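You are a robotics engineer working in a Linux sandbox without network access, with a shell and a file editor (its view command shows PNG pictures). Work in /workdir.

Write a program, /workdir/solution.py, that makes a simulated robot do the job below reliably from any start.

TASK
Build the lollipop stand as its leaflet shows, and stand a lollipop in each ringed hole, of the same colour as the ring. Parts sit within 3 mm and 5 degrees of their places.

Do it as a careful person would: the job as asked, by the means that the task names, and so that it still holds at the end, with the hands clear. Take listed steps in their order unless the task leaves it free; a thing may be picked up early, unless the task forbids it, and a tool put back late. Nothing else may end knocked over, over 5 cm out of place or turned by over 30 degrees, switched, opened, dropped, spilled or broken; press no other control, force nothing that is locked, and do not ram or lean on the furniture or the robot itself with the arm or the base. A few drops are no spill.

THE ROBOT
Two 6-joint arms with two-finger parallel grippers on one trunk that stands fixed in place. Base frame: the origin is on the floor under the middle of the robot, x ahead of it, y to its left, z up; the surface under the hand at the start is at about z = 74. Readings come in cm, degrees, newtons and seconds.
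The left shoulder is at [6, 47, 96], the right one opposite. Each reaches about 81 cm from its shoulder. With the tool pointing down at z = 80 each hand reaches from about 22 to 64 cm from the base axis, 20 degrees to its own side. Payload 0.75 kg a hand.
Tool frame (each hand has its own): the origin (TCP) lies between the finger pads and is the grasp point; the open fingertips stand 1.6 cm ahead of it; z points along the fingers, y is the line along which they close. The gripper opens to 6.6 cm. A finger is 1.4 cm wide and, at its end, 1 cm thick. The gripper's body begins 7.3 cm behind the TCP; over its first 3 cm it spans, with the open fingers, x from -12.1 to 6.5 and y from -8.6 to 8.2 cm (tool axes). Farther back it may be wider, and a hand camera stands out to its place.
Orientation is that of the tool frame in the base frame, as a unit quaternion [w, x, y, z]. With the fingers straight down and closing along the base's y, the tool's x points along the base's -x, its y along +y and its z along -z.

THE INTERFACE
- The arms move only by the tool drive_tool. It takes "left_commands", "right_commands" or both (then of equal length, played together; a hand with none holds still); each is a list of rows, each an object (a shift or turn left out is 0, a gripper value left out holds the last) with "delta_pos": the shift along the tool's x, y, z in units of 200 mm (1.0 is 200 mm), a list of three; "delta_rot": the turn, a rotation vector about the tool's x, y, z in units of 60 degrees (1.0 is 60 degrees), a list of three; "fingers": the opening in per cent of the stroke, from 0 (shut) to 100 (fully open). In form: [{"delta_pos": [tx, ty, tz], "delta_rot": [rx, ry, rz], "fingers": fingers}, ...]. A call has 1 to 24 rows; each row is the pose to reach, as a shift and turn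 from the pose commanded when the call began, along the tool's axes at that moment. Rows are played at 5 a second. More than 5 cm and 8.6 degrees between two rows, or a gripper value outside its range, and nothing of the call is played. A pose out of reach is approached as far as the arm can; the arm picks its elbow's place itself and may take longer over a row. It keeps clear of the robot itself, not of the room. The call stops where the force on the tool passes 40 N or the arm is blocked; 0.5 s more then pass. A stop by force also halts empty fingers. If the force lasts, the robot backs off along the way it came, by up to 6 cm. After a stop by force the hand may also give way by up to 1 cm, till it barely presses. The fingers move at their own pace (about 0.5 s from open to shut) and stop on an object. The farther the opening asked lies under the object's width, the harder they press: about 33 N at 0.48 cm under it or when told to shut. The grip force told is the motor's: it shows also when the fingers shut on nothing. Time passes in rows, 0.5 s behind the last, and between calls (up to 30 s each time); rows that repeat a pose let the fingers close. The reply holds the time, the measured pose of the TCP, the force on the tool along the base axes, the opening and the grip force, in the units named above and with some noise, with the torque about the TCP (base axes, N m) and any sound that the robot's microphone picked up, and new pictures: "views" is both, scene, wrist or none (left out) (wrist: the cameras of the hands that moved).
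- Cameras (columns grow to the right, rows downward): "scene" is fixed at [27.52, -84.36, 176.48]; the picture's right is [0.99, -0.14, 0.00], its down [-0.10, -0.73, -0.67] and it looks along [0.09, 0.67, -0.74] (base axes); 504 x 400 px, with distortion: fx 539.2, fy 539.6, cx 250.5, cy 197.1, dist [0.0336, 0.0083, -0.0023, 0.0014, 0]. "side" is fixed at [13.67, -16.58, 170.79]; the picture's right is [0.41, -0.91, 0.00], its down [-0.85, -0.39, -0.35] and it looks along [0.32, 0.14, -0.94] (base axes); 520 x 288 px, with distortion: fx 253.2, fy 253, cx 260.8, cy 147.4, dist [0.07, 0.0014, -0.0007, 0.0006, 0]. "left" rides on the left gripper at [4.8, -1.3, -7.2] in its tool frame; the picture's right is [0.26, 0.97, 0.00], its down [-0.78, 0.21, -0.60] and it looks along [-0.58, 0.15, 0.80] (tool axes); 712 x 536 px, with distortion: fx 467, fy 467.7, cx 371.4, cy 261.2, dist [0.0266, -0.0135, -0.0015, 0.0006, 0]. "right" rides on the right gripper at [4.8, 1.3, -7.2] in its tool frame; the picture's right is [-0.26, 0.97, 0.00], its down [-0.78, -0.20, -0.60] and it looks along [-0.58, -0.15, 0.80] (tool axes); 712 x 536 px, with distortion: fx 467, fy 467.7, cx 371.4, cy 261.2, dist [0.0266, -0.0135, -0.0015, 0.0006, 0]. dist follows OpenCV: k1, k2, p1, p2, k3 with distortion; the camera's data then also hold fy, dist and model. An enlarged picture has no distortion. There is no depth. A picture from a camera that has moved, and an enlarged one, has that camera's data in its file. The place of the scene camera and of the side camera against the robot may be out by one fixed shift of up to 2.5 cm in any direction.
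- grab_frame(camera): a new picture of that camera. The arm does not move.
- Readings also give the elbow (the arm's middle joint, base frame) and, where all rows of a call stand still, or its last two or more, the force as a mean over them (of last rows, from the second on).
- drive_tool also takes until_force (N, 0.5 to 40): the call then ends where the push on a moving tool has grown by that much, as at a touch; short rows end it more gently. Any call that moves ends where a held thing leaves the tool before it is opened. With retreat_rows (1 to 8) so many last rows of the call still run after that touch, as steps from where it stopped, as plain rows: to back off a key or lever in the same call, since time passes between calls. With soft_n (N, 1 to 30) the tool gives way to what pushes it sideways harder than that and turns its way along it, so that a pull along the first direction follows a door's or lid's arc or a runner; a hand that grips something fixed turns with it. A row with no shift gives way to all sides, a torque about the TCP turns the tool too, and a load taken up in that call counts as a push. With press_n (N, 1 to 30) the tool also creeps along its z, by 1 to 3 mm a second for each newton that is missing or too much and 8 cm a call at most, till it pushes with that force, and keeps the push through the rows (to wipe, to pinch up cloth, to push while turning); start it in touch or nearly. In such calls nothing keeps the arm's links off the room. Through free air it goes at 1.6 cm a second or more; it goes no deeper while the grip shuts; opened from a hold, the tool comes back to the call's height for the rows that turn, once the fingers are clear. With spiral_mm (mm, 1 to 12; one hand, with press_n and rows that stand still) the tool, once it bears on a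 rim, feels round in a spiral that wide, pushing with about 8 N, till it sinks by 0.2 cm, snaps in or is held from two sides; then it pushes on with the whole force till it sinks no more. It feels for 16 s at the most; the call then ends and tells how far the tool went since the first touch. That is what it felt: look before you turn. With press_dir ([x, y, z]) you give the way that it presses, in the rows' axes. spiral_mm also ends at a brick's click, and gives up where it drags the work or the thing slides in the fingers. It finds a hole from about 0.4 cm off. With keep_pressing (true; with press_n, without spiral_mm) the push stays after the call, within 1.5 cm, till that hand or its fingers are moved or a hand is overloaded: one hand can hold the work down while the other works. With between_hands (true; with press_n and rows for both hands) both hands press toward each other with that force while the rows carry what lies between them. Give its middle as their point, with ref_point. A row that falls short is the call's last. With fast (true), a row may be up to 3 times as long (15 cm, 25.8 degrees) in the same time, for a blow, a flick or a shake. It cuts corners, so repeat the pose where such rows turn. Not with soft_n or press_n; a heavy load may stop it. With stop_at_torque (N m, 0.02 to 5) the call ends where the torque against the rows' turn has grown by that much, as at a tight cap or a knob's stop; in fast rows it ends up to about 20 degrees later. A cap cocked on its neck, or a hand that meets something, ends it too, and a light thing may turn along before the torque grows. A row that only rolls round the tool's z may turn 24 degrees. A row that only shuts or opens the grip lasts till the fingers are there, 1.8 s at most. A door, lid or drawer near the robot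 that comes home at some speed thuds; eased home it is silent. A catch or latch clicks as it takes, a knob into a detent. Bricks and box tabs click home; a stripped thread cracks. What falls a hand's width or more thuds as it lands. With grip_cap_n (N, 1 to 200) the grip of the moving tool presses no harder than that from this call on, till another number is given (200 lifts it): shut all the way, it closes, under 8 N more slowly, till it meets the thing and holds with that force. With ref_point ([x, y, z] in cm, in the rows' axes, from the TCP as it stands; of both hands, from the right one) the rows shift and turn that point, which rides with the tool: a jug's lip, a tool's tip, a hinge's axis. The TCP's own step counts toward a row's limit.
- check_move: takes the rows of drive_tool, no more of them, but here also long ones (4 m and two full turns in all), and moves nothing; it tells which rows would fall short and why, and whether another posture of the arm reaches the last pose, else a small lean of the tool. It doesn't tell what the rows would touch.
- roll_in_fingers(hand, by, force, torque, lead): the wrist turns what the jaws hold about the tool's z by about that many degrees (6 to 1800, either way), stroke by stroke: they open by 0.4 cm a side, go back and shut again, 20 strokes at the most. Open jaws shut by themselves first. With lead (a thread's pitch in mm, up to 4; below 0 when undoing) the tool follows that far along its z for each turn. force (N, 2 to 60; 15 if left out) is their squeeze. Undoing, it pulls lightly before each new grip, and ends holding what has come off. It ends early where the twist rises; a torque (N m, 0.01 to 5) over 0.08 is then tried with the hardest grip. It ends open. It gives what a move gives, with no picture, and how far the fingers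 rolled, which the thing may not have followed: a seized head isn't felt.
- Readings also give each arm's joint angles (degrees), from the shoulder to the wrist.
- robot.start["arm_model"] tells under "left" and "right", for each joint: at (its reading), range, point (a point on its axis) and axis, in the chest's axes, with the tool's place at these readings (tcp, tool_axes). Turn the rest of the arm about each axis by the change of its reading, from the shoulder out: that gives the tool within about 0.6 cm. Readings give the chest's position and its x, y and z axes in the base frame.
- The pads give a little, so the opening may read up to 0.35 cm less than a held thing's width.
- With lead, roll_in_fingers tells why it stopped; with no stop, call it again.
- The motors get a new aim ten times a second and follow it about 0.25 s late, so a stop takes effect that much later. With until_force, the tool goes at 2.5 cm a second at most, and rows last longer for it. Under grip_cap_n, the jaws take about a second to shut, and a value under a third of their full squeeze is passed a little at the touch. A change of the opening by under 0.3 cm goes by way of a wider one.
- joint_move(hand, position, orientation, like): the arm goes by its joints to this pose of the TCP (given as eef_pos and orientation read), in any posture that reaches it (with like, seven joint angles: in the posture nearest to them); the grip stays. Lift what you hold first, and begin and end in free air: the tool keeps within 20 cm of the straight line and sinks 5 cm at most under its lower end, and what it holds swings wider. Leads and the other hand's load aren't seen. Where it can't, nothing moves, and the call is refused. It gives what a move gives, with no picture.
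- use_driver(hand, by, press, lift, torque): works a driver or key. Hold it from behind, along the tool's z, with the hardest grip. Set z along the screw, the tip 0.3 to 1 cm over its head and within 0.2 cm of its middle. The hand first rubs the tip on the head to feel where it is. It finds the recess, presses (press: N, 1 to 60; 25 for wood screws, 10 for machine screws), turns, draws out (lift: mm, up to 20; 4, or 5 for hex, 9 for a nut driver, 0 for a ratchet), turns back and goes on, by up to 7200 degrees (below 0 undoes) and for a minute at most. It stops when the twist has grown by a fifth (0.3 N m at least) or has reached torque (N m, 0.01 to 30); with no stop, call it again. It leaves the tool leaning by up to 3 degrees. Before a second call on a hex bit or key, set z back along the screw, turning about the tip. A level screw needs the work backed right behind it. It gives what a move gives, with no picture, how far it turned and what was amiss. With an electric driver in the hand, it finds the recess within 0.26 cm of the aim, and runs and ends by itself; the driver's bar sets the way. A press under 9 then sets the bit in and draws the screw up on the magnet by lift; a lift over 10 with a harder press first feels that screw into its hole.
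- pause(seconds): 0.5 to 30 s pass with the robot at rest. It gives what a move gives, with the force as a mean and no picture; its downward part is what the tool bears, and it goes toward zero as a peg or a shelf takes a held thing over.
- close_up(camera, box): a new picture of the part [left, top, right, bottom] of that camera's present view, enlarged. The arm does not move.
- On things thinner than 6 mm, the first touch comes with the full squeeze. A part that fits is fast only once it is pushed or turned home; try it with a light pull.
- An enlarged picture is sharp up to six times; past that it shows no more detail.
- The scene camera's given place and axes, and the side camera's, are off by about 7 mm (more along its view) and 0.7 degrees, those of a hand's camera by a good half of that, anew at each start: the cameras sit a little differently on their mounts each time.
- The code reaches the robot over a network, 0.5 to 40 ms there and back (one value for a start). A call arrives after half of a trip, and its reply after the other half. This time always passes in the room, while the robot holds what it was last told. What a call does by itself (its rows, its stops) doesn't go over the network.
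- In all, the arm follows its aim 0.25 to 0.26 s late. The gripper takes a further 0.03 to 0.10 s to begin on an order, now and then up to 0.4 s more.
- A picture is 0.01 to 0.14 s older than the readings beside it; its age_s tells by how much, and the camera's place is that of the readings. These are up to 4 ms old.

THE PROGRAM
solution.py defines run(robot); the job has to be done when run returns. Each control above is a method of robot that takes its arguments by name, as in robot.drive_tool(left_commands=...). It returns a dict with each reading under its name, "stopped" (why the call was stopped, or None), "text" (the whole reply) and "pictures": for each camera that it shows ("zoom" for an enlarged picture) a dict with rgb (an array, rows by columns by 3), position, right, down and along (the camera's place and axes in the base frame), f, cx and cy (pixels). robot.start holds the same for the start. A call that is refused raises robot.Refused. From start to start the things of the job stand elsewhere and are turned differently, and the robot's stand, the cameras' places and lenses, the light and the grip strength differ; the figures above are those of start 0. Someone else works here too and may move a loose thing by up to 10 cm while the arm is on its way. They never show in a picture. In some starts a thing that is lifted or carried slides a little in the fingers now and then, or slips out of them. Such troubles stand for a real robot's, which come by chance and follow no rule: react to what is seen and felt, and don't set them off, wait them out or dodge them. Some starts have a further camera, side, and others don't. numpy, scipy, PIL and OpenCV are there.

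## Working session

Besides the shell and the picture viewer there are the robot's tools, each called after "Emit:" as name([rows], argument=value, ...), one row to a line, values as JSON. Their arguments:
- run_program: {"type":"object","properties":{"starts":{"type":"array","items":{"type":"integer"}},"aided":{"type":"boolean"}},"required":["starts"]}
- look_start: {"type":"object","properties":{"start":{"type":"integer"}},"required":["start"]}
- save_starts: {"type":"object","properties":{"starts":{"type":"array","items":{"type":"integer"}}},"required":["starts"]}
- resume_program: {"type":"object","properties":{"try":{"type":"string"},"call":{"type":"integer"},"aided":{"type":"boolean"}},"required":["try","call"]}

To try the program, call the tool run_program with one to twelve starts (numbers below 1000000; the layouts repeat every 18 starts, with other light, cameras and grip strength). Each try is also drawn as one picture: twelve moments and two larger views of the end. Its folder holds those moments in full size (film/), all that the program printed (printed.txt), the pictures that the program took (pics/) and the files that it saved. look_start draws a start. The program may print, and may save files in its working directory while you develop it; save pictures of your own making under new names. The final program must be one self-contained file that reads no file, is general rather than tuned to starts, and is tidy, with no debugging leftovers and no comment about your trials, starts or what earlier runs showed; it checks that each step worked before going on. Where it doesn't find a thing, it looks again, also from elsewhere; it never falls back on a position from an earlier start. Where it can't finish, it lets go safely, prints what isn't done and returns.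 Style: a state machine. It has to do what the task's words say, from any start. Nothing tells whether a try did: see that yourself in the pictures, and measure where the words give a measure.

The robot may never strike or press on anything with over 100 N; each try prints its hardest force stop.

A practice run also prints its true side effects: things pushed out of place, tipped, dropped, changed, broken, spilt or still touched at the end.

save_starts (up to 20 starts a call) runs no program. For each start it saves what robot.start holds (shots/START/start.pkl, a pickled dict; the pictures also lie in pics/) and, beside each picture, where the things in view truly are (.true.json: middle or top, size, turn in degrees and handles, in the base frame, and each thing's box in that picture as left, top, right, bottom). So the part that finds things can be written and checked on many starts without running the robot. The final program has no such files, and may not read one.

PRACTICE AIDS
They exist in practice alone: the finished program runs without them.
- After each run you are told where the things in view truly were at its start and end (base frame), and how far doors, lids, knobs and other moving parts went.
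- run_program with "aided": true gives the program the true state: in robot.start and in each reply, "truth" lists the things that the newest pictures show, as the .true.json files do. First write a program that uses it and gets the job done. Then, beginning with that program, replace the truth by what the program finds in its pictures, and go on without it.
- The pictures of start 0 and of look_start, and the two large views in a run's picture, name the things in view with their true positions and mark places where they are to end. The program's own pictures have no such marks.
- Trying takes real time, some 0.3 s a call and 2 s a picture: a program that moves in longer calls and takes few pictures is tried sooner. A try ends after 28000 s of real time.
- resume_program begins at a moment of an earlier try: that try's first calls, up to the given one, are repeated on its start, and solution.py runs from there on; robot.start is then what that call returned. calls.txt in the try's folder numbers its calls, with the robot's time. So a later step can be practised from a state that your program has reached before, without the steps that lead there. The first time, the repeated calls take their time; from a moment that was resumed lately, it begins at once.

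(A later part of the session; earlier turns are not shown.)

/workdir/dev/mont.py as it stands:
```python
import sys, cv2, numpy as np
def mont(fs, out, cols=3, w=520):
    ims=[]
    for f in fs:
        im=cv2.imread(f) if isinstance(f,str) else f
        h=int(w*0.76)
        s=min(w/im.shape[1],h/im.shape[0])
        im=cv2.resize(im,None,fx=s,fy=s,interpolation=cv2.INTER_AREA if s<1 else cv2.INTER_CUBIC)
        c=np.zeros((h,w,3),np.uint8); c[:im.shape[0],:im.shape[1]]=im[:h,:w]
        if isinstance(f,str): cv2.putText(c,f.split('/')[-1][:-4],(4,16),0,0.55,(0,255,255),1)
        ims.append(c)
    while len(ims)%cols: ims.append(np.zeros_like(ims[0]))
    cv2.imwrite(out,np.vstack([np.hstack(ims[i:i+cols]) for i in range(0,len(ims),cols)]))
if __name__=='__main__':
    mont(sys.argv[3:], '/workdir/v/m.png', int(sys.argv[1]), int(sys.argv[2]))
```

```bash
cd /workdir; cat src/k_job.py
```

```text
# ---------------------------------------------------------------- the job

MOST_EFFORT, MOST_LOOKS, MOST_TRIES = 40, 3, 4
SLIDING = (0, 0, 1), (0.3, 0.3, 0)  # how far the stand may have turned and slid on the table
SURVEY = ((-13, 5), (-13, 18), (-12, 32), (1, 34), (12, 34), (22, 30), (11, 18), (12, 5))


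def spread_out(postures, costs, count, taken):
    """Picks postures that are at ease and differ as much as they can, in a short order."""
    scale = np.array([25, 15, 20, 50, 25, 90])
    chosen = []
    for _ in range(count):
        distance = np.min([norm((postures - q) / scale) for q in [taken, *chosen]], 0)
        chosen.append(postures[np.argmax(distance - costs)])
    ordered = [taken]
    while chosen:
        ordered.append(chosen.pop(np.argmin([np.abs(q - ordered[-1]).max() for q in chosen])))
    return ordered[1:]


class Job:
    """The state machine: each state is a method that returns the next one, or raises a Setback."""

    def __init__(self, robot):
        self.arms = [Arm(robot, 'right'), Arm(robot, 'left')]
        self.arms[1].other, self.arms[0].other = self.arms
        self.bench = Bench(self.arms)
        self.base = self.bench.base
        self.chance = np.random.default_rng(0)
        self.is_calibrated = False
        self.views, self.looks = [], 0
        self.move, self.aim, self.postures, self.tries = None, None, [], 0

    def work(self, state):
        """Runs the states. It gives up after too many moves and setbacks without a further seat filled."""
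        effort, most_filled = 0, 0
        while state and effort < MOST_EFFORT:
            try:
                state = state()
            except Setback as setback:
                print(f'Setback: {setback}.')
                state = self.recover
            effort += (state == self.choose) + 3 * (state == self.recover)
            if state == self.choose and self.bench.filled() > most_filled:
                effort, most_filled = 0, self.bench.filled()
        self.finish()

    # -- getting about and looking

    def obstacles(self, arm):
        """What the arm must keep clear of. Until the table is mapped, it counts as covered with tall things."""
        solids = [arm.other.solid()]
        if self.base.pose is None:
            return solids + [ROBOT_BODY, table_top(16), block(WORLD, (50, 120), (-100, 100), (0, TABLE + 30))]
        if self.bench.table is None:
            solids += [block(self.base.pose, (14, 60), (-100, 100), (-3, 26)), table_top(14.5)]
        return solids + self.bench.solids()

    def park(self, arm):
        goal = arm.chain.joints(pose(tool_axes(0, 30, 0), (38, arm.side * 50, TABLE + 32)))
        goal[3:] = 0, 60, np.clip(arm.read[5], -120, 120)
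        if np.abs(goal - arm.read)[:3].max() > 8:
            arm.travel(goal, self.obstacles(arm))

    def sight_postures(self, arm, target, distances, leans, rolls=(0, 180), steepest=50):
        poses = np.concatenate([arm.viewpoints(target, d, leans, rolls) for d in distances])
        slant = angle_between((poses @ arm.camera)[:, :3, 3] - target, UP)
        q, strain, room = arm.rate(poses, self.obstacles(arm) + [table_top(14.5)])
        good = (room > 2) & (slant < steepest)
        return q[good], strain[good], slant[good]

    def look_at(self, arm, target, slant=0, points=None):
        """A view of a target from about this far off the vertical, showing as many of the points as it can."""
        q, strain, slants = self.sight_postures(arm, target, (34, 40, 46), np.arange(-15, 76, 10))
        if not len(q):
            return None
        costs = strain + np.abs(slants - slant) / 25 + np.abs(q - arm.read).max(1) / 120
        if points is not None:
            costs += 5 * (1 - arm.share_shown(arm.chain.tool(q), points, self.bench.things()))
        arm.travel(q[np.argmin(costs)], self.obstacles(arm), FULL_GAP, look=True)
        return arm.view()

    def look_around(self, arm):
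        """Looks at each part of the table on the arm's side; each further round goes to other viewpoints."""
        for x, y in SURVEY:
            target = apply(self.base.pose, (x, arm.side * y, -Base.size[2]))
            around = target + [(0, 0, 0), (5, 0, 0), (-5, 0, 0), (0, 5, 0), (0, -5, 0)]
            if np.min(sum(view.shows(around, 45) for view in self.views)) < 3 + 2 * self.looks:
                aside = self.chance.uniform(-4, 4, 3) * [1, 1, 0] * bool(self.looks)
                self.views += filter(None, [self.look_at(arm, target + aside, 15 * self.looks)])

    def look_at_stand(self, arm):
        """Two views of the stand, from which its place is brought up to date."""
        bench, base = self.bench, self.base
        boards = [board for board in (base, bench.shelf) if not bench.is_loose(board)]
        points = np.vstack([board.landmarks() for board in boards])
        targets = apply(base.pose, [(-2, -3, 7), (-2, 3, 7)])
        views = [view for target, slant in zip(targets, (45, 25)) if (view := self.look_at(arm, target, slant, points))]
        known, covariance = base.pose, doubt(0.01, 0.01) + doubt(*SLIDING)
        finds = (fit.pose for view in views if (fit := find_board(base, view, known[2, 3])))
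        for guess in itertools.chain([known], finds):
            bench.move_stand(base, guess)
            fit = fit_outline(bench.bare_outline(base, base.pose), views, base.pose, covariance, (20, 12, 8, 4, 3))
            if base.is_seen(fit):
                bench.move_stand(base, fit.pose)
                return views
        bench.move_stand(base, known)
        raise Setback('the base is not where it was')

    def close_views(self):
        """Views of the part to be taken, from near its grip and with the tool turned as for the grip."""
        arm, part = self.move.arm, self.move.part
        shifts = np.stack(grid((0, -3, 3, 6), (0, -2.5, 2.5, -5, 5), (-APPROACH, -8, -11)), -1)
        poses = part.pose @ inv(self.move.held) @ pose(p=shifts)
        q, strain, room = arm.rate(poses, self.obstacles(arm), FULL_GAP)
        strays, sizes = pose(p=np.stack(grid((-0.8, 0.8), (-0.8, 0.8), [0]), -1)), np.zeros(len(poses))
        for i in np.flatnonzero(room > 1):
            eye = (inv(part.pose) @ poses[i] @ arm.camera)[:3, 3]
            points = np.vstack([edge.points for edge in part.outline(eye)])
            shown = arm.pictures(poses[i] @ strays, apply(part.pose, points))
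            flat = np.float32(points @ turn_onto(UP, unit(eye)))[shown.any(0), :2]
            sizes[i] = shown.mean() * math.sqrt(cv2.contourArea(cv2.convexHull(flat))) if len(flat) else 0
        if not sizes.any():
            arm.travel(arm.joints(poses[0]), self.obstacles(arm), self.move.hold.opening, look=True)
            yield arm.view()
            return
        merits = np.where(sizes > 0, sizes / sizes.max() - 0.02 * norm(shifts) - 0.1 * np.minimum(strain, 5), -np.inf)
        for _ in range(MOST_LOOKS):
            best = np.argmax(merits)
            arm.travel(q[best], self.obstacles(arm), FULL_GAP, look=True)
            yield arm.view()
            merits -= 0.5 * (norm(shifts - shifts[best]) < 4)

    # -- states: getting to know the table

    def find_base(self):
        def views():
            yield from (arm.view() for arm in self.arms)
            for x, y in ((45, 0), (45, -20), (45, 20), (32, 0), (58, 0)):
                arm = self.arms[y > 0]
                self.park(arm.other)
                yield self.look_at(arm, np.array([x, y, TABLE]), self.chance.uniform(0, 30))
        for view in filter(None, views()):
            fit = find_board(self.base, view, TABLE + Base.size[2])
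            if fit:
                self.base.pose = levelled(fit.pose)
                return self.calibrate_arms
        raise Setback('the base is not to be seen')

    def calibrate_arms(self):
        """Each camera views the base from many postures, which tells how far its arm's readings are out."""
        self.views, sightings = [], []
        for arm in self.arms:
            self.park(arm.other)
            middle = apply(self.base.pose, (-1.5, 0, 0))
            q, strain, _ = self.sight_postures(arm, middle, (24, 30), np.arange(-10, 71, 10), range(-135, 181, 45), 40)
            for goal in spread_out(q, 0.7 * strain, 8, arm.read) if len(q) else ():
                arm.travel(goal, self.obstacles(arm), look=True)
                view = arm.view()
                self.views.append(view)
                fit = find_board(self.base, view, self.base.pose[2, 3])
                if fit:
                    sightings.append((view, Fit(view.local(fit.pose), fit.information, fit.counts)))
            if sum(view.arm == arm.name for view, _ in sightings) < 4:
                raise Setback(f'the {arm.name} camera has too few views of the base')
            self.base.pose, misfits = calibrate(self.arms, sightings, self.base.pose)
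            dev_print(arm.name, misfits, arm.errors, self.base.pose[:3, 3], heading(self.base.pose[:3, 0]))
            if np.median(misfits) > 3:
                raise Setback(f'the views of the {arm.name} camera disagree')
            for view in self.views:
                viewer = self.arms[view.arm == 'left']
                view.at = viewer.chain.tool(view.joints) @ viewer.camera
            self.look_around(arm)
        self.is_calibrated = True
        return self.find_parts

    def survey(self):
        for arm in self.arms:
            self.park(arm.other)
            if not self.views:
                self.views = self.look_at_stand(arm)
                self.bench.check_seats(self.views)
            self.look_around(arm)
        return self.find_parts

    def find_parts(self):
        self.bench.find_parts(self.views)
        self.looks += 1
        if self.bench.missing() and self.looks < MOST_LOOKS:
            return self.survey
        self.views, self.looks = [], 0
        return self.choose

    # -- states: moving one part

    def choose(self):
        self.move, self.postures, self.tries = None, [], 0
        if self.bench.filled() == len(self.bench.seats):
            return self.inspect
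        move = self.bench.next_move()
        if not move < NO_MOVE:
            raise Setback('no part that is next in turn can be reached')
        self.move = move
        return self.approach

    def approach(self):
        """Takes a close look at the part and brings the open fingers before it."""
        move = self.move
        arm, part, hinge = move.arm, move.part, pose(p=move.part.pose[:3, 3])
        self.park(arm.other)
        covariance = doubt((0.7, 0.7, 8), (0.4, 0.4, 0.1), inv(part.pose) @ hinge)
        fits = (part.refit([view], part.pose, covariance, hinge) for view in self.close_views())
        fit = next(filter(part.is_located, fits), None)
        if not fit:
            part.pose = None
            raise Setback(f'the {part.name} is not where it was')
        part.pose, tool = fit.pose, fit.pose @ inv(move.held)
        if not np.isfinite(arm.access(tool[None], self.bench.solids(), move.hold.opening, -0.15)[0]):
            return self.choose
        arm.travel(arm.joints(tool @ shift(z=-APPROACH)), self.obstacles(arm), move.hold.opening)
        return self.nudge if move.sweep else self.grasp

    def close_in(self):
        arm, tool = self.move.arm, self.move.part.pose @ inv(self.move.held)
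        for _ in range(3):
            arm.arrive(tool, -2.5 * tool[:3, 2])
            if norm(arm.tool[:3, 3] - tool[:3, 3]) < 0.2:
                break
        dev_print('     miss', arm.tool[:3, 3] - tool[:3, 3], 'F', DEV['last'][arm.name + '_wrist_force'])
        return tool

    def nudge(self):
        """Rolls a lollipop away from what it lies against."""
        arm, part, sweep = self.move.arm, self.move.part, self.move.sweep
        tool = self.close_in()
        arm.glide(tool @ shift(y=sweep))
        dev_print('     swept', inv(tool)[:3] @ arm.tool[:, 3], 'F', DEV['last'][arm.name + '_wrist_force'])
        part.pose = part.rolled(tool[:3, 1] * (sweep - math.copysign(0.5, sweep)))
        arm.slide(shift(z=LIFT) @ arm.tool)
        return self.choose

    def grasp(self):
        move = self.move
        arm, part = move.arm, move.part
        self.close_in()
        arm.set_gap(0)
        dev_print('     gap', arm.gap)
        if not move.hold.is_filled(arm.gap):
            raise Setback(f'the fingers missed the {part.name}')
        part.pose = None
        self.carry_as(part.settled(move.held, move.hold))
        arm.slide(shift(z=LIFT) @ arm.tool, look=bool(move.seat))
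        self.check_grip()
        if move.seat:
            self.measure_held(arm.view(), (2, 4, 2), (0.3, 0.1, 0.3))
        return self.carry

    def check_grip(self):
        if not self.move.hold.is_filled(self.move.arm.gap):
            raise Setback(f'the {self.move.part.name} has slipped out of the fingers')

    def carry_as(self, held):
        spheres = self.move.part.spheres()
        self.move.held = self.aim = held
        self.move.arm.load = np.column_stack([apply(held, spheres[:, :3]), spheres[:, 3]])

    def fit_held(self, views, turn, slide):
        """Finds the held part in the tool frame; it may have turned and slid between the fingers by about so much."""
        arm, part, held = self.move.arm, self.move.part, self.move.held
        views = [view.in_frame(arm.tool) for view in views]
        self.check_grip()
        fit = part.refit(views, held, doubt(turn, slide, inv(held) @ shift(z=PAD)), pose(rx(-90), PAD * UP))
        if fit.matched() < 0.25 * fit.seen() - 3:
            raise Setback(f'the {part.name} is not in the hand as it was')
        return fit

    def measure_held(self, view, turn, slide):
        fit = self.fit_held([view], turn, slide)
        self.carry_as(fit.pose)
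        return fit

    def carry(self):
        move = self.move
        arm, height = move.arm, 2.5 + move.part.depth * bool(move.seat)
        arm.travel(arm.joints(shift(z=height) @ move.goal @ inv(move.held)), self.obstacles(arm))
        self.check_grip()
        return self.line_up if move.seat else self.lay_down

    def lay_down(self):
        move = self.move
        move.arm.arrive(shift(z=0.1) @ move.goal @ inv(move.held), 2 * UP)
        self.check_grip()
        self.bench.within_reach.add(move.part)
        return self.release

    def line_up(self):
        """Measures where the part and its seat are, and holds it over the seat."""
        move = self.move
        self.tries += 1
        if self.tries > MOST_TRIES:
            raise Setback(f'the {move.part.name} does not go into its seat')
        if isinstance(move.part, Lollipop):
            self.sight_tip()
        else:
            move.arm.arrive(shift(z=move.part.depth + 1.0) @ move.goal @ inv(move.held), 1.5 * UP, look=True)
            self.measure_held(move.arm.view(), (1, 4, 1), (0.3, 0.05, 0.3))
            self.postures = self.postures or self.lookouts()
            self.aim = self.fit_held(self.watch(2), 2, 0.3).pose
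        for _ in range(5):
            move.arm.arrive(shift(z=move.part.depth + 0.6) @ move.goal @ inv(self.aim), 1.5 * UP)
            dev_note(self, 'hover')
            if norm(self.offsets()[:, :2]).max() < 0.12:
                break
        return self.insert

    def sight_tip(self):
        """Measures a lollipop and its hole by the hand's own camera, with the tip showing against the ring."""
        move = self.move
        arm, part = move.arm, move.part

        def from_hole(tool):
            eye, mouth = (tool @ arm.camera)[:3, 3], move.seat.entries()[0]
            ray = apply(tool @ move.held, -part.length * UP) - eye
            return eye + ray * (mouth[2] - eye[2]) / ray[2] - mouth

        for _ in range(4):
            tool = shift(z=part.depth + 1.5) @ move.goal @ inv(move.held)
            beside = 0.9 * unit(tool[:3, 1] * [1, 1, 0]) * np.sign(arm.camera[1, 3])
            arm.arrive(pose(p=beside - from_hole(tool)) @ tool, 1.5 * UP, look=True)
            view = arm.view()
            fit = self.measure_held(view, (2, 4, 2), (0.3, 0.05, 0.3))
            self.anchor(view, True)
            dev_print('     tip at', from_hole(arm.tool), 'beside', beside, 'pitch %.1f' % pitch(-move.held[:3, 2]), move.held[:3, 3])
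            is_tip_seen = part.is_located(fit) and fit.matched('tip') >= 3 and fit.share('tip') > 0.6
            if is_tip_seen and norm(from_hole(arm.tool) - beside) < 0.3:
                return
        raise Setback(f'the tip of the {part.name} is not to be seen')

    def lookouts(self):
        """Two postures from which the free hand's camera sees the seat and the held part from different sides."""
        move = self.move
        arm, watcher, board = move.arm, move.arm.other, move.seat.board
        mouths = move.seat.entries()
        target = mouths.mean(0) + UP
        poses = np.concatenate([watcher.viewpoints(target, d, np.arange(-30, 91, 10), range(-135, 181, 45))
                                for d in (21, 27, 34)])
        eyes = (poses @ watcher.camera)[:, :3, 3]
        slant = angle_between(eyes - target, UP)
        poses, eyes, slant = (values[(slant > 25) & (slant < 72)] for values in (poses, eyes, slant))
        tool = move.goal @ inv(move.held)
        sweep = [arm.solid(arm.joints(T)) for T in (tool, tool @ shift(z=-APPROACH))]
        q, strain, room = watcher.rate(poses, self.obstacles(watcher) + sweep)
        good = room > 3
        q, poses, eyes, costs = q[good], poses[good], eyes[good], strain[good] + ((slant[good] - 52) / 25) ** 2
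        if not len(q):
            raise Setback(f'the {watcher.name} camera has no view of the seat')
        blockers = [Cloud(*arm.spheres(arm.read, load=NO_LOAD)), *self.bench.things(board)]
        outline = apply(arm.tool, arm.load[:, :3])
        outline = outline[norm(outline - arm.tool[:3, 3]) > 2.5]
        held = move.part.solids(arm.tool @ move.held)
        sights = (mouths + 0.5 * UP, blockers, 3), (board.landmarks(), blockers + held, 5), (outline, blockers, 3)
        for points, solids, weight in sights:
            costs += weight * (1 - watcher.share_shown(poses, points, solids))
        costs += (norm(eyes - target) / 30) ** 2
        apart = angle_between((eyes - target)[:, None], eyes - target)
        pairs = costs[:, None] + costs + (np.maximum(45 - apart, 0) / 15) ** 2 + cdist(q, q, 'chebyshev') / 200
        return list(q[list(np.unravel_index(np.argmin(pairs), pairs.shape))])

    def watch(self, count):
        """Takes views from so many of the lookouts, the nearest first, and yields each at once."""
        watcher = self.move.arm.other
        for i, q in enumerate(sorted(self.postures, key=lambda q: np.abs(q - watcher.read).max())[:count]):
            if np.abs(q - watcher.read).max() > 4:
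                watcher.travel(q, self.obstacles(watcher), FULL_GAP, look=True)
            yield self.anchor(watcher.view(), i == 0)

    def anchor(self, view, may_have_slid):
        """Sets a view right by the seat's board, after bringing the stand's place up to date if it may have slid."""
        board = self.move.seat.board
        covariance = doubt(0.15, 0.08) + may_have_slid * doubt(*SLIDING)
        outline = self.bench.bare_outline(board, board.pose)
        fit = fit_outline(outline, [view], board.pose, covariance, (24, 14, 8, 4, 3), 1.2)
        if fit.matched(*board.rings) < 18:
            raise Setback(f'the {board.name} is not where it was')
        if may_have_slid:
            self.move.goal = self.bench.move_stand(board, fit.pose) @ self.move.goal
        view.at = board.pose @ inv(fit.pose) @ view.at
        return view

    def offsets(self):
        return self.move.seat.offsets(self.move.arm.tool @ self.aim, self.move.goal)

    def insert(self):
        """Lowers the part into its seat, with a light push and a wiggle where it catches."""
        move = self.move
        arm, part, tool, mouth = move.arm, move.part, move.goal @ inv(self.aim), move.seat.entries().mean(0)
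        arm.arrive(shift(z=part.depth - 0.4) @ tool, 1.5 * UP, learn=0)
        dev_note(self, 'entry')
        arm.bear(shift(z=part.depth / 3 + part.drop) @ tool, np.zeros((2, 3)), mouth)
        dev_note(self, 'half')
        for down, sideways in part.pushes:
            wiggle = rz(np.arange(0, 720 * bool(sideways), 60))[:, :, 0] * sideways
            arm.bear(shift(z=part.drop) @ tool, np.vstack([wiggle, np.zeros((2, 3))]) - down * UP, mouth)
            dev_note(self, f'push {down}')
            if self.offsets()[:, 2].max() < 0.1 + 2 * part.drop:
                break
        arm.bear(arm.tool, np.zeros((2, 3)), mouth)
        if self.offsets()[:, 2].max() < 0.8 and self.is_seen_in():
            return self.release
        arm.slide(shift(z=part.depth + 1.5 - self.offsets()[:, 2].min()) @ arm.tool)
        return self.line_up

    def is_seen_in(self):
        """Whether the free hand's camera, if it watches, shows the held part down in its seat."""
        move, views = self.move, list(self.watch(1))
        fit = self.bench.sight(move.seat, move.part, move.arm.tool @ self.aim, views)
        return not views or self.bench.is_home(move.seat, move.part, fit, 0.8)

    def release(self):
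        move = self.move
        arm = move.arm
        move.part.pose, arm.load = move.goal, NO_LOAD
        arm.set_gap(move.hold.release)
        arm.slide(arm.tool @ shift(z=-APPROACH), look=bool(move.seat))
        return self.check if move.seat else self.choose

    def check(self):
        move = self.move
        move.seat.part, views = move.part, [move.arm.view()]
        views += self.watch(1)
        with contextlib.suppress(Setback):
            self.anchor(views[0], False)
        fit = self.bench.sight(move.seat, move.part, move.part.pose, views)
        if not self.bench.is_home(move.seat, move.part, fit):
            raise Setback(f'the {move.part.name} is not in its seat')
        return self.choose

    # -- states: putting things right, and ending

    def recover(self):
        """Gets the hands clear after a setback. A part that is still held is carried on; else all is found anew."""
        move = self.move
        if not self.is_calibrated:
            return self.find_base
        if move and len(move.arm.load) and move.hold.is_filled(move.arm.gap):
            self.back_off(move.arm, shift(z=3) @ move.arm.tool)
            return self.regain
        if move:
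            self.move, move.arm.load = None, NO_LOAD
            self.bench.failures.append(move)
            move.arm.set_gap(move.hold.opening)
            self.back_off(move.arm, move.arm.tool @ shift(z=-3))
        self.views = []
        return self.survey

    def back_off(self, arm, tool):
        if np.isfinite(arm.strain(arm.chain.joints(tool))) and tool[2, 3] < TABLE + 30:
            arm.slide(tool)

    def regain(self):
        """Finds the stand and the held part anew. After too many tries the part is laid down, to be taken afresh."""
        move, bench = self.move, self.bench
        self.tries += 1
        if self.tries <= MOST_TRIES:
            self.look_at_stand(move.arm.other)
            self.measure_held(move.arm.view(), (2, 8, 2), (0.6, 0.05, 0.6))
        self.park(move.arm.other)
        take, onward = Take(move.arm, move.part, move.hold, move.held[None], np.zeros(1)), NO_MOVE
        is_usable = self.tries <= MOST_TRIES and np.isfinite(move.part.grip_cost(take.helds)[0])
        if move.seat and (is_usable or move.part.resting is None):
            onward, self.tries = bench.setting(take, move.seat, bench.solids()), self.tries % MOST_TRIES
        if not onward < NO_MOVE and move.part.resting is not None:
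            bench.failures.append(move)
            onward = bench.laying(take, *bench.spots(move.part))
        if not onward < NO_MOVE:
            onward = bench.letting_go(move)
        if not onward < NO_MOVE:
            raise Setback(f'there is no place for the {move.part.name}')
        self.move, self.aim, self.postures = onward, onward.held, []
        return self.carry

    def inspect(self):
        self.views = []
        for arm in self.arms:
            self.park(arm.other)
            self.views += self.look_at_stand(arm)
        self.bench.check_seats(self.views)
        return self.survey if self.bench.filled() < len(self.bench.seats) else None

    def finish(self):
        """Lets go of what is still held, takes the hands clear and tells what is not done."""
        for arm in self.arms:
            with contextlib.suppress(Setback):
                if len(arm.load):
                    move = self.bench.letting_go(self.move)
                    if move < NO_MOVE:
                        arm.travel(arm.joints(move.goal @ inv(move.held)), self.obstacles(arm))
                    arm.load = NO_LOAD
                if self.move and self.move.arm is arm:
                    arm.set_gap(min(arm.gap + 1.1, FULL_GAP))
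                    self.back_off(arm, arm.tool @ shift(z=-APPROACH))
                self.park(arm)
        empty = [seat.name for seat in self.bench.seats if seat.part is None]
        print('Not in place: ' + ', '.join(empty) + '.' if empty else 'The stand is built and filled.')


def run(robot):
    job = Job(robot)
    job.work(job.find_base)
```

```bash
cd /workdir; cat src/f_arm.py; cat dev/t57.py
```

```text
# ---------------------------------------------------------------- an arm

FULL_GAP = 6.6
APPROACH, LIFT = 5.0, 4.0
NO_LOAD = np.zeros((0, 4))
# joint travel that surely gets a joint through its friction, and how far a moving joint trails its command
JOINT_SLACK = np.array([0.8, 1.4, 1.2, 1.0, 0.9, 1.0])
JOINT_TRAIL = np.array([0.22, 0.5, 0.5, 0.25, 0.35, 0.45])
# how far each joint gives way, in degrees for a newton metre, and the weights it bears at elbow, wrist and tool
JOINT_GIVE = np.array([1.0, 0.25, 0.25, 1.0, 1.2, 2.0])
WEIGHTS = np.array([6.6, 5.1, 1.7])
# how far the joints' zeros, the arm's mounting and the camera's mounting may be out
ERROR_SPREAD = np.r_[[3.0] * 6, 0.4, 0.4, 0.01, [0.4] * 3, [0.4] * 3, [0.4] * 3]


class Setback(Exception):
    """A step did not work."""


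class Arm:
    """One arm with its gripper and camera. Joint angles are as read; poses are the calibrated, true ones."""

    def __init__(self, robot, name):
        start = robot.start
        self.robot, self.name, self.other = robot, name, None
        self.side = 1 if name == 'left' else -1
        self.geometry = start['arm_model'][name], np.array(start['chest position'])
        self.nominal = Chain(*self.geometry)
        self.take(start)
        self.command, self.in_step = self.read, False
        self.told_camera = inv(self.nominal.tool(self.read)) @ told_pose(self.picture)
        self.calibrate(np.zeros(len(ERROR_SPREAD)))
        self.gains = white_balance(self.picture['rgb'])
        self.lens = View(self.picture, np.eye(4), self.gains, self.camera, FULL_GAP)
        self.trail, self.lead, self.sense = np.zeros((2, 6)), np.zeros(6), np.ones(6)
        self.load = NO_LOAD

    def calibrate(self, errors):
        self.errors = errors
        self.chain = Chain(*self.geometry, errors[:12])
        self.camera = from_twist(errors[12:]) @ self.told_camera

    def take(self, reply):
        w, x, y, z = reply[self.name + '_orientation']
        told = pose(Rotation.from_quat([x, y, z, w]).as_matrix(), reply[self.name + '_eef_pos'])
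        self.read = self.nominal.joints(told)
        self.gap, self.posture = reply[self.name + '_finger_gap'], reply[self.name + '_joint angles']
        self.picture = reply['pictures'].get(self.name) if reply.get('pictures') else None

    @property
    def tool(self):
        return self.chain.tool(self.read)

    def view(self):
        if self.picture is None:
            self.picture = self.robot.grab_frame(camera=self.name)['pictures'][self.name]
        view = View(self.picture, self.tool @ self.camera, self.gains, self.camera, self.gap)
        view.arm, view.joints, self.picture = self.name, self.read, None
        return view

    # -- what it can reach

    def strain(self, q):
        """How awkward a posture is: 0 at ease, infinite beyond what the arm does well."""
        room = np.minimum(q - self.chain.low, self.chain.high - q).min(-1)
        elbow, wrist = q[..., 2] - self.chain.bend, q[..., 4]
        margins = np.stack([(room - 2) / 18, (elbow - 20) / 35, (wrist - 12) / 20, (108 - wrist) / 15], -1)
        strain = np.sum(np.maximum(1 - margins, 0) ** 2, -1)
        return np.where(np.all(margins > 0, -1), strain, np.inf)

    def spheres(self, q, gap=None, load=None):
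        """Centres and radii of spheres that fill the arm and what it holds."""
        elbow, wrist, T = self.chain.links(q)
        hand = np.vstack([hand_spheres(self.gap if gap is None else gap), self.load if load is None else load])
        links = [wrist + t * (elbow - wrist) for t in (0.15, 0.3, 0.45, 0.6, 0.8, 1.0)]
        links += [elbow + t * (self.chain.shoulder - elbow) for t in (0.2, 0.4, 0.6)]
        centres = np.concatenate([apply(T, hand[:, :3]), np.stack(links, -2)], -2)
        return centres, np.r_[hand[:, 3], [4.5] * len(links)]

    def solid(self, q=None):
        """The arm as an obstacle to the other one."""
        return Cloud(*self.spheres(self.read if q is None else q))

    def rate(self, poses, solids, gap=None, load=None):
        """Joint angles, strain and clearance for tool poses."""
        q = self.chain.joints(poses)
        strain = self.strain(q)
        room = np.full(strain.shape, -np.inf)
        within = np.isfinite(strain)
        if within.any():
            room[within] = clearance(*self.spheres(q[within], gap, load), solids)
        return q, strain, room

    def access(self, poses, solids, gap, least=0.1):
        """The cost of using tool poses, coming along the fingers and going straight up; infinite where it can't."""
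        costs = np.zeros(poses.shape[:-2])
        for weight, back, up in ((1, 0, 0), (0.3, APPROACH, 0), (0.3, 0, LIFT), (0.1, APPROACH / 2, 0)):
            left = np.isfinite(costs)
            _, strain, room = self.rate(shift(z=up) @ poses[left] @ shift(z=-back), solids, gap, NO_LOAD)
            costs[left] += weight * np.where(room > least, strain + 2 * np.clip(1 - room, 0, 1) ** 2, np.inf)
        return costs

    def cheapest(self, poses, costs, solids, gap):
        """The least sum of the given cost and that of access, and the index of the pose that has it."""
        bounds = (costs + self.strain(self.chain.joints(poses))).ravel()
        order, best = np.argsort(bounds), (np.inf, 0)
        for first in range(0, min(len(order), 6000), 150):
            batch = order[first:first + 150]
            if not bounds[batch[0]] < best[0]:
                break
            sums = costs.ravel()[batch] + self.access(poses.reshape(-1, 4, 4)[batch], solids, gap)
            best = min(best, (sums.min(), batch[np.argmin(sums)]))
        return best[0], np.unravel_index(best[1], costs.shape)

    # -- moving

    def order_for(self, q):
        """The tool pose to command so that the joints, sagging under the arm's weight, come to rest at q."""
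        elbow, wrist, T = self.nominal.links(q[..., None, :] + 0.01 * np.eye(7, 6))
        energy = np.stack([elbow[..., 2], wrist[..., 2], T[..., 2, 3]], -1) @ WEIGHTS / 100
        return self.nominal.tool(q + JOINT_GIVE * (energy[..., :6] - energy[..., 6:]) / math.radians(0.01))

    def divide(self, path, step=4.2, turn=7.5):
        """The joint path after its first point, cut into pieces short enough for a row."""
        pieces = []
        for a, b in zip(path, path[1:]):
            count = 1
            while True:
                T = self.nominal.tool(np.linspace(a, b, count + 1))
                twists = to_twist(inv(T[:-1]) @ T[1:])
                excess = max(norm(twists[:, :3]).max() / turn, norm(twists[:, 3:]).max() / step,
                             np.abs(b - a).max() / count / 12)
                if excess <= 1:
                    break
                count = math.ceil(count * excess)
            pieces.extend(np.linspace(a, b, count + 1)[1:])
        return np.array(pieces)

    def play(self, path, gap=None, look=False):
        """Commands the joints along a path; a stop on the way is a setback."""
        steps = self.divide([self.command, *path])
        for first in range(0, len(steps), 24):
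            part = steps[first:first + 24]
            twists = to_twist(inv(self.order_for(self.command)) @ self.order_for(part))
            rows = [{'delta_pos': (x[3:] / 20).tolist(), 'delta_rot': (x[:3] / 60).tolist()} for x in twists]
            if gap is not None:
                rows[0]['fingers'] = float(np.clip(100 * gap / FULL_GAP, 0, 100))
            views = 'wrist' if look and first + 24 >= len(steps) else 'none'
            reply = self.call(self.robot.drive_tool, **{self.name + '_commands': rows}, views=views)
            stopped = reply['stopped'] or (np.abs(part[-1] - self.read).max() > 12 and 'it fell short')
            self.command = part[-1]
            if stopped or 'out of reach' in reply['text']:
                self.command, self.in_step = self.read, False
            if stopped:
                raise Setback(f'the {self.name} arm stopped ({stopped})')

    def call(self, control, **arguments):
        try:
            reply = control(**arguments)
        except self.robot.Refused as refusal:
            raise Setback(f'a move of the {self.name} arm was refused ({refusal})') from None
        self.take(reply)
        self.other.take(reply)
        return reply

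    def set_gap(self, gap):
        self.play([self.command] * 2, gap)

    def get_in_step(self):
        """At first and after a stop the commanded pose is uncertain; a joint move sets it anew."""
        T = self.order_for(self.read)
        x, y, z, w = Rotation.from_matrix(T[:3, :3]).as_quat()
        self.command = self.read
        self.call(self.robot.joint_move, hand=self.name, position=T[:3, 3].tolist(), orientation=[w, x, y, z],
                  like=list(self.posture))
        self.in_step = True

    def route(self, goal, solids, gap):
        """A joint path to the goal that keeps clear of the solids, lifting the hand on the way where needed."""
        def tightness(path):
            """By how much a path lacks the room that is wished for; infinite if it would touch something."""
            q = np.vstack([path[0], self.divide(path, 2.0, 6.0)])
            centres, radii = self.spheres(q, gap)
            room = clearance(centres, radii, solids)
            way = np.r_[0, np.cumsum(norm(np.diff(centres[:, 0], axis=0)))]
            wished = np.minimum(np.minimum(room[0] + 0.15 * way, room[-1] + 0.15 * (way[-1] - way)) - 0.4, 2.5)
            within = np.all((q[1:] > self.chain.low + 1) & (q[1:] < self.chain.high - 1)) and q[1:, 4].min() > 8
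            return np.max(wished - room) if within and np.all(room > np.minimum(wished, 0.3)) else np.inf

        def lifted(q, height):
            raised = self.chain.joints(shift(z=height) @ self.chain.tool(q))
            near = np.isfinite(self.strain(raised)) and np.abs(raised - q).max() < 60
            return raised if near else q + height * np.array([0, -1.3, 0.4, 0, 0, 0])

        def paths():
            yield [goal]
            for a, b in sorted(itertools.product((0, 4, 9, 16, 25), repeat=2), key=sum)[1:]:
                yield [lifted(self.command, a), lifted(goal, b), goal]
            for _ in range(150):
                a, b = lifted(self.command, chance.uniform(0, 20)), lifted(goal, chance.uniform(0, 20))
                yield [a, (a + b) / 2 + chance.normal([0, -20, 10, 0, 0, 0], [15, 12, 15, 20, 10, 30]), b, goal]

        chance, tried = np.random.default_rng(0), []
        for path in paths():
            tried.append((tightness([self.command, *path]), path))
            if tried[-1][0] <= 0:
                break
        lack, path = min(tried, key=lambda entry: entry[0])
        if not np.isfinite(lack):
            raise Setback(f'the {self.name} arm has no clear way')
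        return path

    def travel(self, goal, solids, gap=None, look=False):
        """Goes to a posture through free air, easing off at the end."""
        steps = self.divide([self.command, *self.route(goal, solids, max(self.gap, gap or 0))])
        last = steps[-1] - (steps[-2] if len(steps) > 1 else self.command)
        self.play([*steps[:-1], *(steps[-1] - last * share for share in (0.35, 0.1, 0))], gap, look)
        if not self.in_step:
            self.get_in_step()
            self.play([goal] * 2, look=look)

    def joints(self, T):
        q = self.chain.joints(T)
        if not np.all((q > self.chain.low + 1) & (q < self.chain.high - 1)) or q[..., 4].min() < 6:
            raise Setback(f'a pose is out of the reach of the {self.name} arm')
        return q

    def slide(self, T, look=False):
        """Moves the tool along a straight line; the joints' friction is allowed for, but nothing is corrected."""
        count = max(2, math.ceil(norm(T[:3, 3] - self.tool[:3, 3])))
        q = self.joints(np.array([blend(self.tool, T, t) for t in np.linspace(0, 1, count + 1)]))
        if np.abs(np.diff(q, axis=0)).max() > 40:
            raise Setback(f'the wrist of the {self.name} arm would flip')
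        lead = JOINT_TRAIL * np.clip((q[-1] - q[0]) / 0.5, -1, 1)
        self.play([*(q[1:] + lead), q[-1] + lead], look=look)

    def arrive(self, T, back, learn=0.7, look=False):
        """Comes onto a pose from a little way back with every joint in motion, and learns how they trail."""
        goal = self.joints(T)
        way = self.joints(pose(p=back) @ T) - goal
        self.sense = np.where(np.abs(way) > 0.2, np.sign(way), self.sense)
        side = (self.sense > 0).astype(int), np.arange(6)
        self.lead = self.trail[side] - self.sense * JOINT_TRAIL
        shares = np.array([1, 1, 1, 0.6, 0.3, 0.1, 0])[:, None]
        self.play(goal + self.lead + (way + self.sense * JOINT_SLACK) * shares, look=look)
        self.trail[side] = np.clip(self.trail[side] + learn * (goal - self.read), -2.5, 2.5)

    def glide(self, T):
        """Goes on slowly from an arrival to a pose nearby."""
        way = self.joints(T) - self.read
        trail = np.where(way > 0, self.trail[0], self.trail[1]) + JOINT_TRAIL * np.sign(way)
        lead = self.lead + np.minimum(np.abs(way) / 0.3, 1) * (trail - self.lead)
        self.play(self.read + lead + way * np.linspace(0, 1, 10)[:, None])

    def bear(self, T, forces, point):
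        """Goes on from an arrival to a pose, and there bears on a point with one force after another."""
        goal = self.joints(T)
        moved = apply(self.chain.tool(goal + 0.01 * np.eye(6)) @ inv(T), [point])[:, 0] - point
        torques = np.asarray(forces, float) @ moved.T / math.radians(0.01) / 100
        self.play(goal + self.lead + JOINT_GIVE * torques)

    def pictures(self, poses, points):
        """For each tool pose and point, whether it is in the picture beside the open fingers."""
        return self.lens.sample(self.lens.pixels(apply(inv(poses @ self.camera), points)))[1]

    def share_shown(self, poses, points, solids):
        """For each tool pose, the share of the points that its picture would show past the solids."""
        return np.mean(is_in_sight((poses @ self.camera)[:, :3, 3], points, solids) & self.pictures(poses, points), 1)

    def viewpoints(self, target, distance, leans, rolls=(0, 180)):
        """Tool poses from which the camera looks at the target."""
        ahead = heading(target - self.chain.shoulder)
        R = tool_axes(*grid(ahead + np.arange(-75, 76, 15), leans, rolls))
        sight = self.camera[:3, :3] @ unit([0, -0.12, 1])
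        return pose(R, target - R @ (self.camera[:3, 3] + distance * sight))
from devlib import *
ims=[]
for r,i in (('022_start56',56),('022_start88',55),('022_start88',57),('022_start88',70),('022_start88',71),('022_start88',72)):
    f=pickle.load(open(f'/workdir/runs/{r}/fits.pkl','rb'))[i]; V={d['id']:d for d in run_views(r)}; vid,at=f['views'][0]
    v=open_view(V[vid]); v.at=at; im=draw(v,Lollipop(f['name'].split()[0]).outline,f['pose'])
    cv2.drawContours(im,cv2.findContours(v.clear,cv2.RETR_LIST,cv2.CHAIN_APPROX_NONE)[0],-1,(0,255,255),1); ims.append(im)
mont(ims,'/workdir/v/m.png',3,640)
```

```bash
cd /workdir/dev; rm -f ../v/m.png; python3 t57.py; cat devlib.py; cat hook.py; cat stop2.py
```

```text
import json, pickle, glob, os, sys, time
for _f in sorted(glob.glob('/workdir/src/*.py')):
    exec(compile(open(_f).read(), _f, 'exec'))
from mont import mont
np.set_printoptions(precision=2,suppress=True,linewidth=200)
def load(f):
    d=json.load(open(f[:-4]+'.json')); d['rgb']=cv2.imread(f)[:,:,::-1].copy(); return d
def rpose(r,h):
    w,x,y,z=r[h+'_orientation']
    return pose(Rotation.from_quat([x,y,z,w]).as_matrix(),r[h+'_eef_pos'])
def bgr(v): return np.clip(v.rgb,0,255).astype(np.uint8)[:,:,::-1].copy()
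def ortho(v,T,x0,x1,y0,y1,s,z=0):
    xs=np.arange(x1,x0,-1/s); ys=np.arange(y1,y0,-1/s)
    Y,X=np.meshgrid(ys,xs)
    uv=v.project(apply(T,np.stack([X,Y,np.full_like(X,z)],-1))).astype(np.float32)
    return cv2.remap(bgr(v),uv[...,0],uv[...,1],cv2.INTER_CUBIC)
def draw(v,outline,T,im=None,reach=2,scale=1):
    im=cv2.resize(bgr(v),None,fx=scale,fy=scale,interpolation=cv2.INTER_CUBIC) if im is None else im
    L=inv(v.at)@T
    for e in [e for e in outline(inv(L)[:3,3]) if len(e.points)]:
        px,n,seen,found=seek_edge(v,L,e,reach); uv=v.pixels(apply(L,e.points))
        for p,o,s,f in zip(uv,px,seen,found):
            c=(0,255,0) if f and np.linalg.norm(p-o)<1.2 else (0,0,255) if s else (255,0,0)
            if np.abs(p).max()<3000: cv2.circle(im,tuple(np.round(((p+.5)*scale-.5)*8).astype(int)),8,c,-1,cv2.LINE_AA,3)
    return im
def last_run(): return sorted(glob.glob('/workdir/runs/*'))[-1]
def shot(s): return pickle.load(open(f'/workdir/shots/{s}/start.pkl','rb'))
def truth(s):
    T={}
    for f in glob.glob(f'/workdir/shots/{s}/pics/*.true.json'):
        for t in json.load(open(f))['things']: T[(t['name'],tuple(t['centre']))]=t
    return list(T.values())
def run_views(run):
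    run=f'/workdir/runs/{run}'; out=[]
    files={c:sorted(glob.glob(f'{run}/pics/*_{c}.png'),key=lambda f:int(os.path.basename(f).split('_')[0])) for c in ('left','right','scene','side')}
    for d in pickle.load(open(run+'/views.pkl','rb')):
        d['file']=files[d['id'][0]][d['id'][1]]; out.append(d)
    return out
def open_view(d):
    v=View(load(d['file']),d['at'],d['gains'],d['mount'],d['gap']); v.arm,v.joints,v.file,v.call=d['arm'],d['joints'],d['file'],d['call']; return v
dev_print = lambda *a: None if a[0].strip()=="?" else print(*a)


# ================================================================ development hook
import pickle, time, traceback, os, sys
np.set_printoptions(precision=2, suppress=True, linewidth=220)
import builtins
_LOG = open('log.txt', 'w'); _TAIL = []
def print(*a):
    builtins.print(*a, file=_LOG, flush=True); s = ' '.join(map(str, a)); _TAIL.append(s[:170])
    if s.startswith(('Setback', 'EXC', 'Not in', 'The stand', 'real')): builtins.print('[%d %.0fs]' % (DEV['calls'] + DEV['base_calls'], DEV['last']['clock']), s)
DEV = dict(calls=0, pics={}, views=[], log=[], t0=time.time(), last=None)
class Tap:
    def __init__(self, robot):
        self._robot = robot; self.Refused = robot.Refused; self.start = robot.start
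        self._note(self.start)
    def _note(self, r):
        if 'clock' in r: DEV['last'] = r
        if r.get('truth'): DEV['truth'] = r['truth']
        for c, p in (r.get('pictures') or {}).items():
            p['id'] = (c, DEV['pics'].get(c, 0)); DEV['pics'][c] = p['id'][1] + 1
    def __getattr__(self, name):
        f = getattr(self._robot, name)
        def call(**kw):
            r = f(**kw); DEV['calls'] += 1; self._note(r)
            DEV['log'].append((DEV['calls'], name, kw, {k: v for k, v in r.items() if k not in ('pictures', 'text')}))
            for k in r:
                if 'reach' in k or k == 'heard' or 'short' in k: print('  !!', DEV['calls'] + DEV['base_calls'], k, r[k])
            return r
        return call
_view_init = View.__init__
def _init(self, picture, at, gains=None, mount=None, gap=None):
    _view_init(self, picture, at, gains, mount, gap)
    self.id, self.gains, self.call = picture.get('id'), gains, DEV['calls']
    DEV['views'].append(self)
    for v in DEV['views'][:-60]:
        if not getattr(v, 'kept', 0) and sys.getrefcount(v) < 5: v.rgb = v.clear = v.tint = None
View.__init__ = _init
def _dump():
    pickle.dump([dict(id=v.id, at=v.at, gains=v.gains, mount=v.mount, gap=v.gap, arm=v.arm, joints=v.joints, call=v.call) for v in DEV['views']], open('views.pkl', 'wb'))
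    pickle.dump(DEV['log'], open('log.pkl', 'wb'))
_run = run
def run(robot):
    try:
        (dev_run if 'dev_run' in globals() else _run)(Tap(robot))
    except Exception:
        print('EXCEPTION', ''.join(traceback.format_exc().splitlines(True)[-5:]))
    finally:
        _dump(); builtins.print('filled', sum(s.part is not None for s in DEV['job'].bench.seats)); print('real %.0f s, cpu %.0f s' % (time.time() - DEV['t0'], time.process_time()))

import io, base64, zlib
class _P(pickle.Pickler):
    def persistent_id(self, o):
        if isinstance(o, Tap): return ('robot',)
        if isinstance(o, View): return ('none',)
        if isinstance(o, dict) and o and all(isinstance(v, tuple) and len(v) == 2 and getattr(v[1], 'ndim', 0) == 3 for v in o.values()): return ('none',)
        if o is NOT_FOUND: return ('class', 'NOT_FOUND')
        if isinstance(o, type) and globals().get(o.__name__) is o: return ('class', o.__name__)
        if o is NO_MOVE: return ('class', 'NO_MOVE')
        if isinstance(o, dict) and 'rgb' in o: return ('none',)
class _U(pickle.Unpickler):
    def persistent_load(self, p):
        return self.robot if p[0] == 'robot' else globals()[p[1]] if p[0] == 'class' else None
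def _thaw(data, robot):
    u = _U(io.BytesIO(zlib.decompress(data))); u.robot = robot
    return u.load()
def _freeze(job, name):
    f = io.BytesIO(); _P(f).dump((job, name)); return zlib.compress(f.getvalue())
DEV['states'] = []; DEV['fits'] = []; DEV['base_calls'] = 0
def _wrap_state(name):
    f = getattr(Job, name)
    def state(self):
        DEV['job'] = self
        m = self.move; k = DEV['calls'] + DEV['base_calls']
        DEV['states'].append((k, name, _freeze(self, name)))
        print('[%d %.0fs] %s' % (k, DEV['last']['clock'], name), (m.part.name, m.arm.name, round(float(m.cost), 1), 'seat' if m.seat else m.goal[:2, 3], m.sweep or 'h%d' % m.part.holds.index(m.hold)) if name == 'approach' else '')
        if DEV.get('halt') or DEV.get('stop') and DEV['stop'](self, name): DEV['halt'] = 1; return None
        out = f(self)
        if name == 'find_parts': print('   ', '; '.join('%s %s' % (p.name.split()[0], 'MISSING' if p.pose is None else p.pose[:3, 3].round(1)) for p in self.bench.parts if self.bench.is_loose(p)))
        return out
    state.__name__ = name
    setattr(Job, name, state)
for _n in 'find_base calibrate_arms survey find_parts choose approach nudge grasp carry lay_down line_up insert release check recover regain inspect finish'.split():
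    if hasattr(Job, _n): _wrap_state(_n)
def _logged(f):
    def g(outline, views, guess, *a, **k):
        DEV['depth'] = DEV.get('depth', 0) + 1
        try: F = f(outline, views, guess, *a, **k)
        finally: DEV['depth'] -= 1
        if not DEV['depth'] and DEV['states'] and DEV['states'][-1][1] not in ('find_base', 'calibrate_arms', 'find_parts', 'survey'):
            o = getattr(outline, '__self__', None)
            if o is None: o = dict(zip(outline.__code__.co_freevars, (c.cell_contents for c in outline.__closure__))).get('part')
            DEV['fits'].append(dict(call=DEV['calls'] + DEV['base_calls'], state=DEV['states'][-1][1], kind=type(o).__name__, name=getattr(o, 'name', '?'), views=[(v.id, v.at) for v in views], guess=guess, pose=F.pose, counts=F.counts))
            d = to_twist(inv(guess) @ F.pose)
            if DEV.get('loud', 1): print('     fit%d' % (len(DEV['fits']) - 1), getattr(o, 'name', '?'), 'turn', d[:3].round(1), 'move', F.pose[:3, 3] - guess[:3, 3], ' '.join('%s %d/%d' % (n, c[2], c[1]) for n, c in sorted(F.counts.items()) if c[1]))
        return F
    return g
fit_outline = _logged(fit_outline)
for _c in (Part, Lollipop):
    _c.refit = (lambda f: lambda self, *a: _logged(lambda o, *b: f(self, *b))(self.outline, *a))(_c.refit)
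dev_print = print
def dev_note(job, what):
    m = job.move; a = m.arm; r = DEV['last']; d = to_twist(inv(m.goal) @ a.tool @ job.aim)
    print('    ', what, 'off', job.offsets().ravel(), 'turn', (m.goal[:3, :3] @ d[:3]).round(1), 'F', r[a.name + '_wrist_force'], 'dq', a.command - a.read, 'gap', a.gap)
_play = Arm.play
def _play_logged(self, path, *a, **k):
    try: return _play(self, path, *a, **k)
    finally: DEV['log'][-1][3]['cmd'] = (self.name, self.command, self.read)
Arm.play = _play_logged
_dump0 = _dump
def _dump():
    _dump0(); pickle.dump(DEV['states'], open('states.pkl', 'wb')); pickle.dump(DEV['fits'], open('fits.pkl', 'wb'))
def dev_print(*a):
    if a[0].strip() != '?': print(*a)

def _stop(job, name):
    DEV['rec'] = DEV.get('rec', 0) + (name == 'recover')
    return DEV['rec'] >= 2
DEV['stop'] = _stop
```

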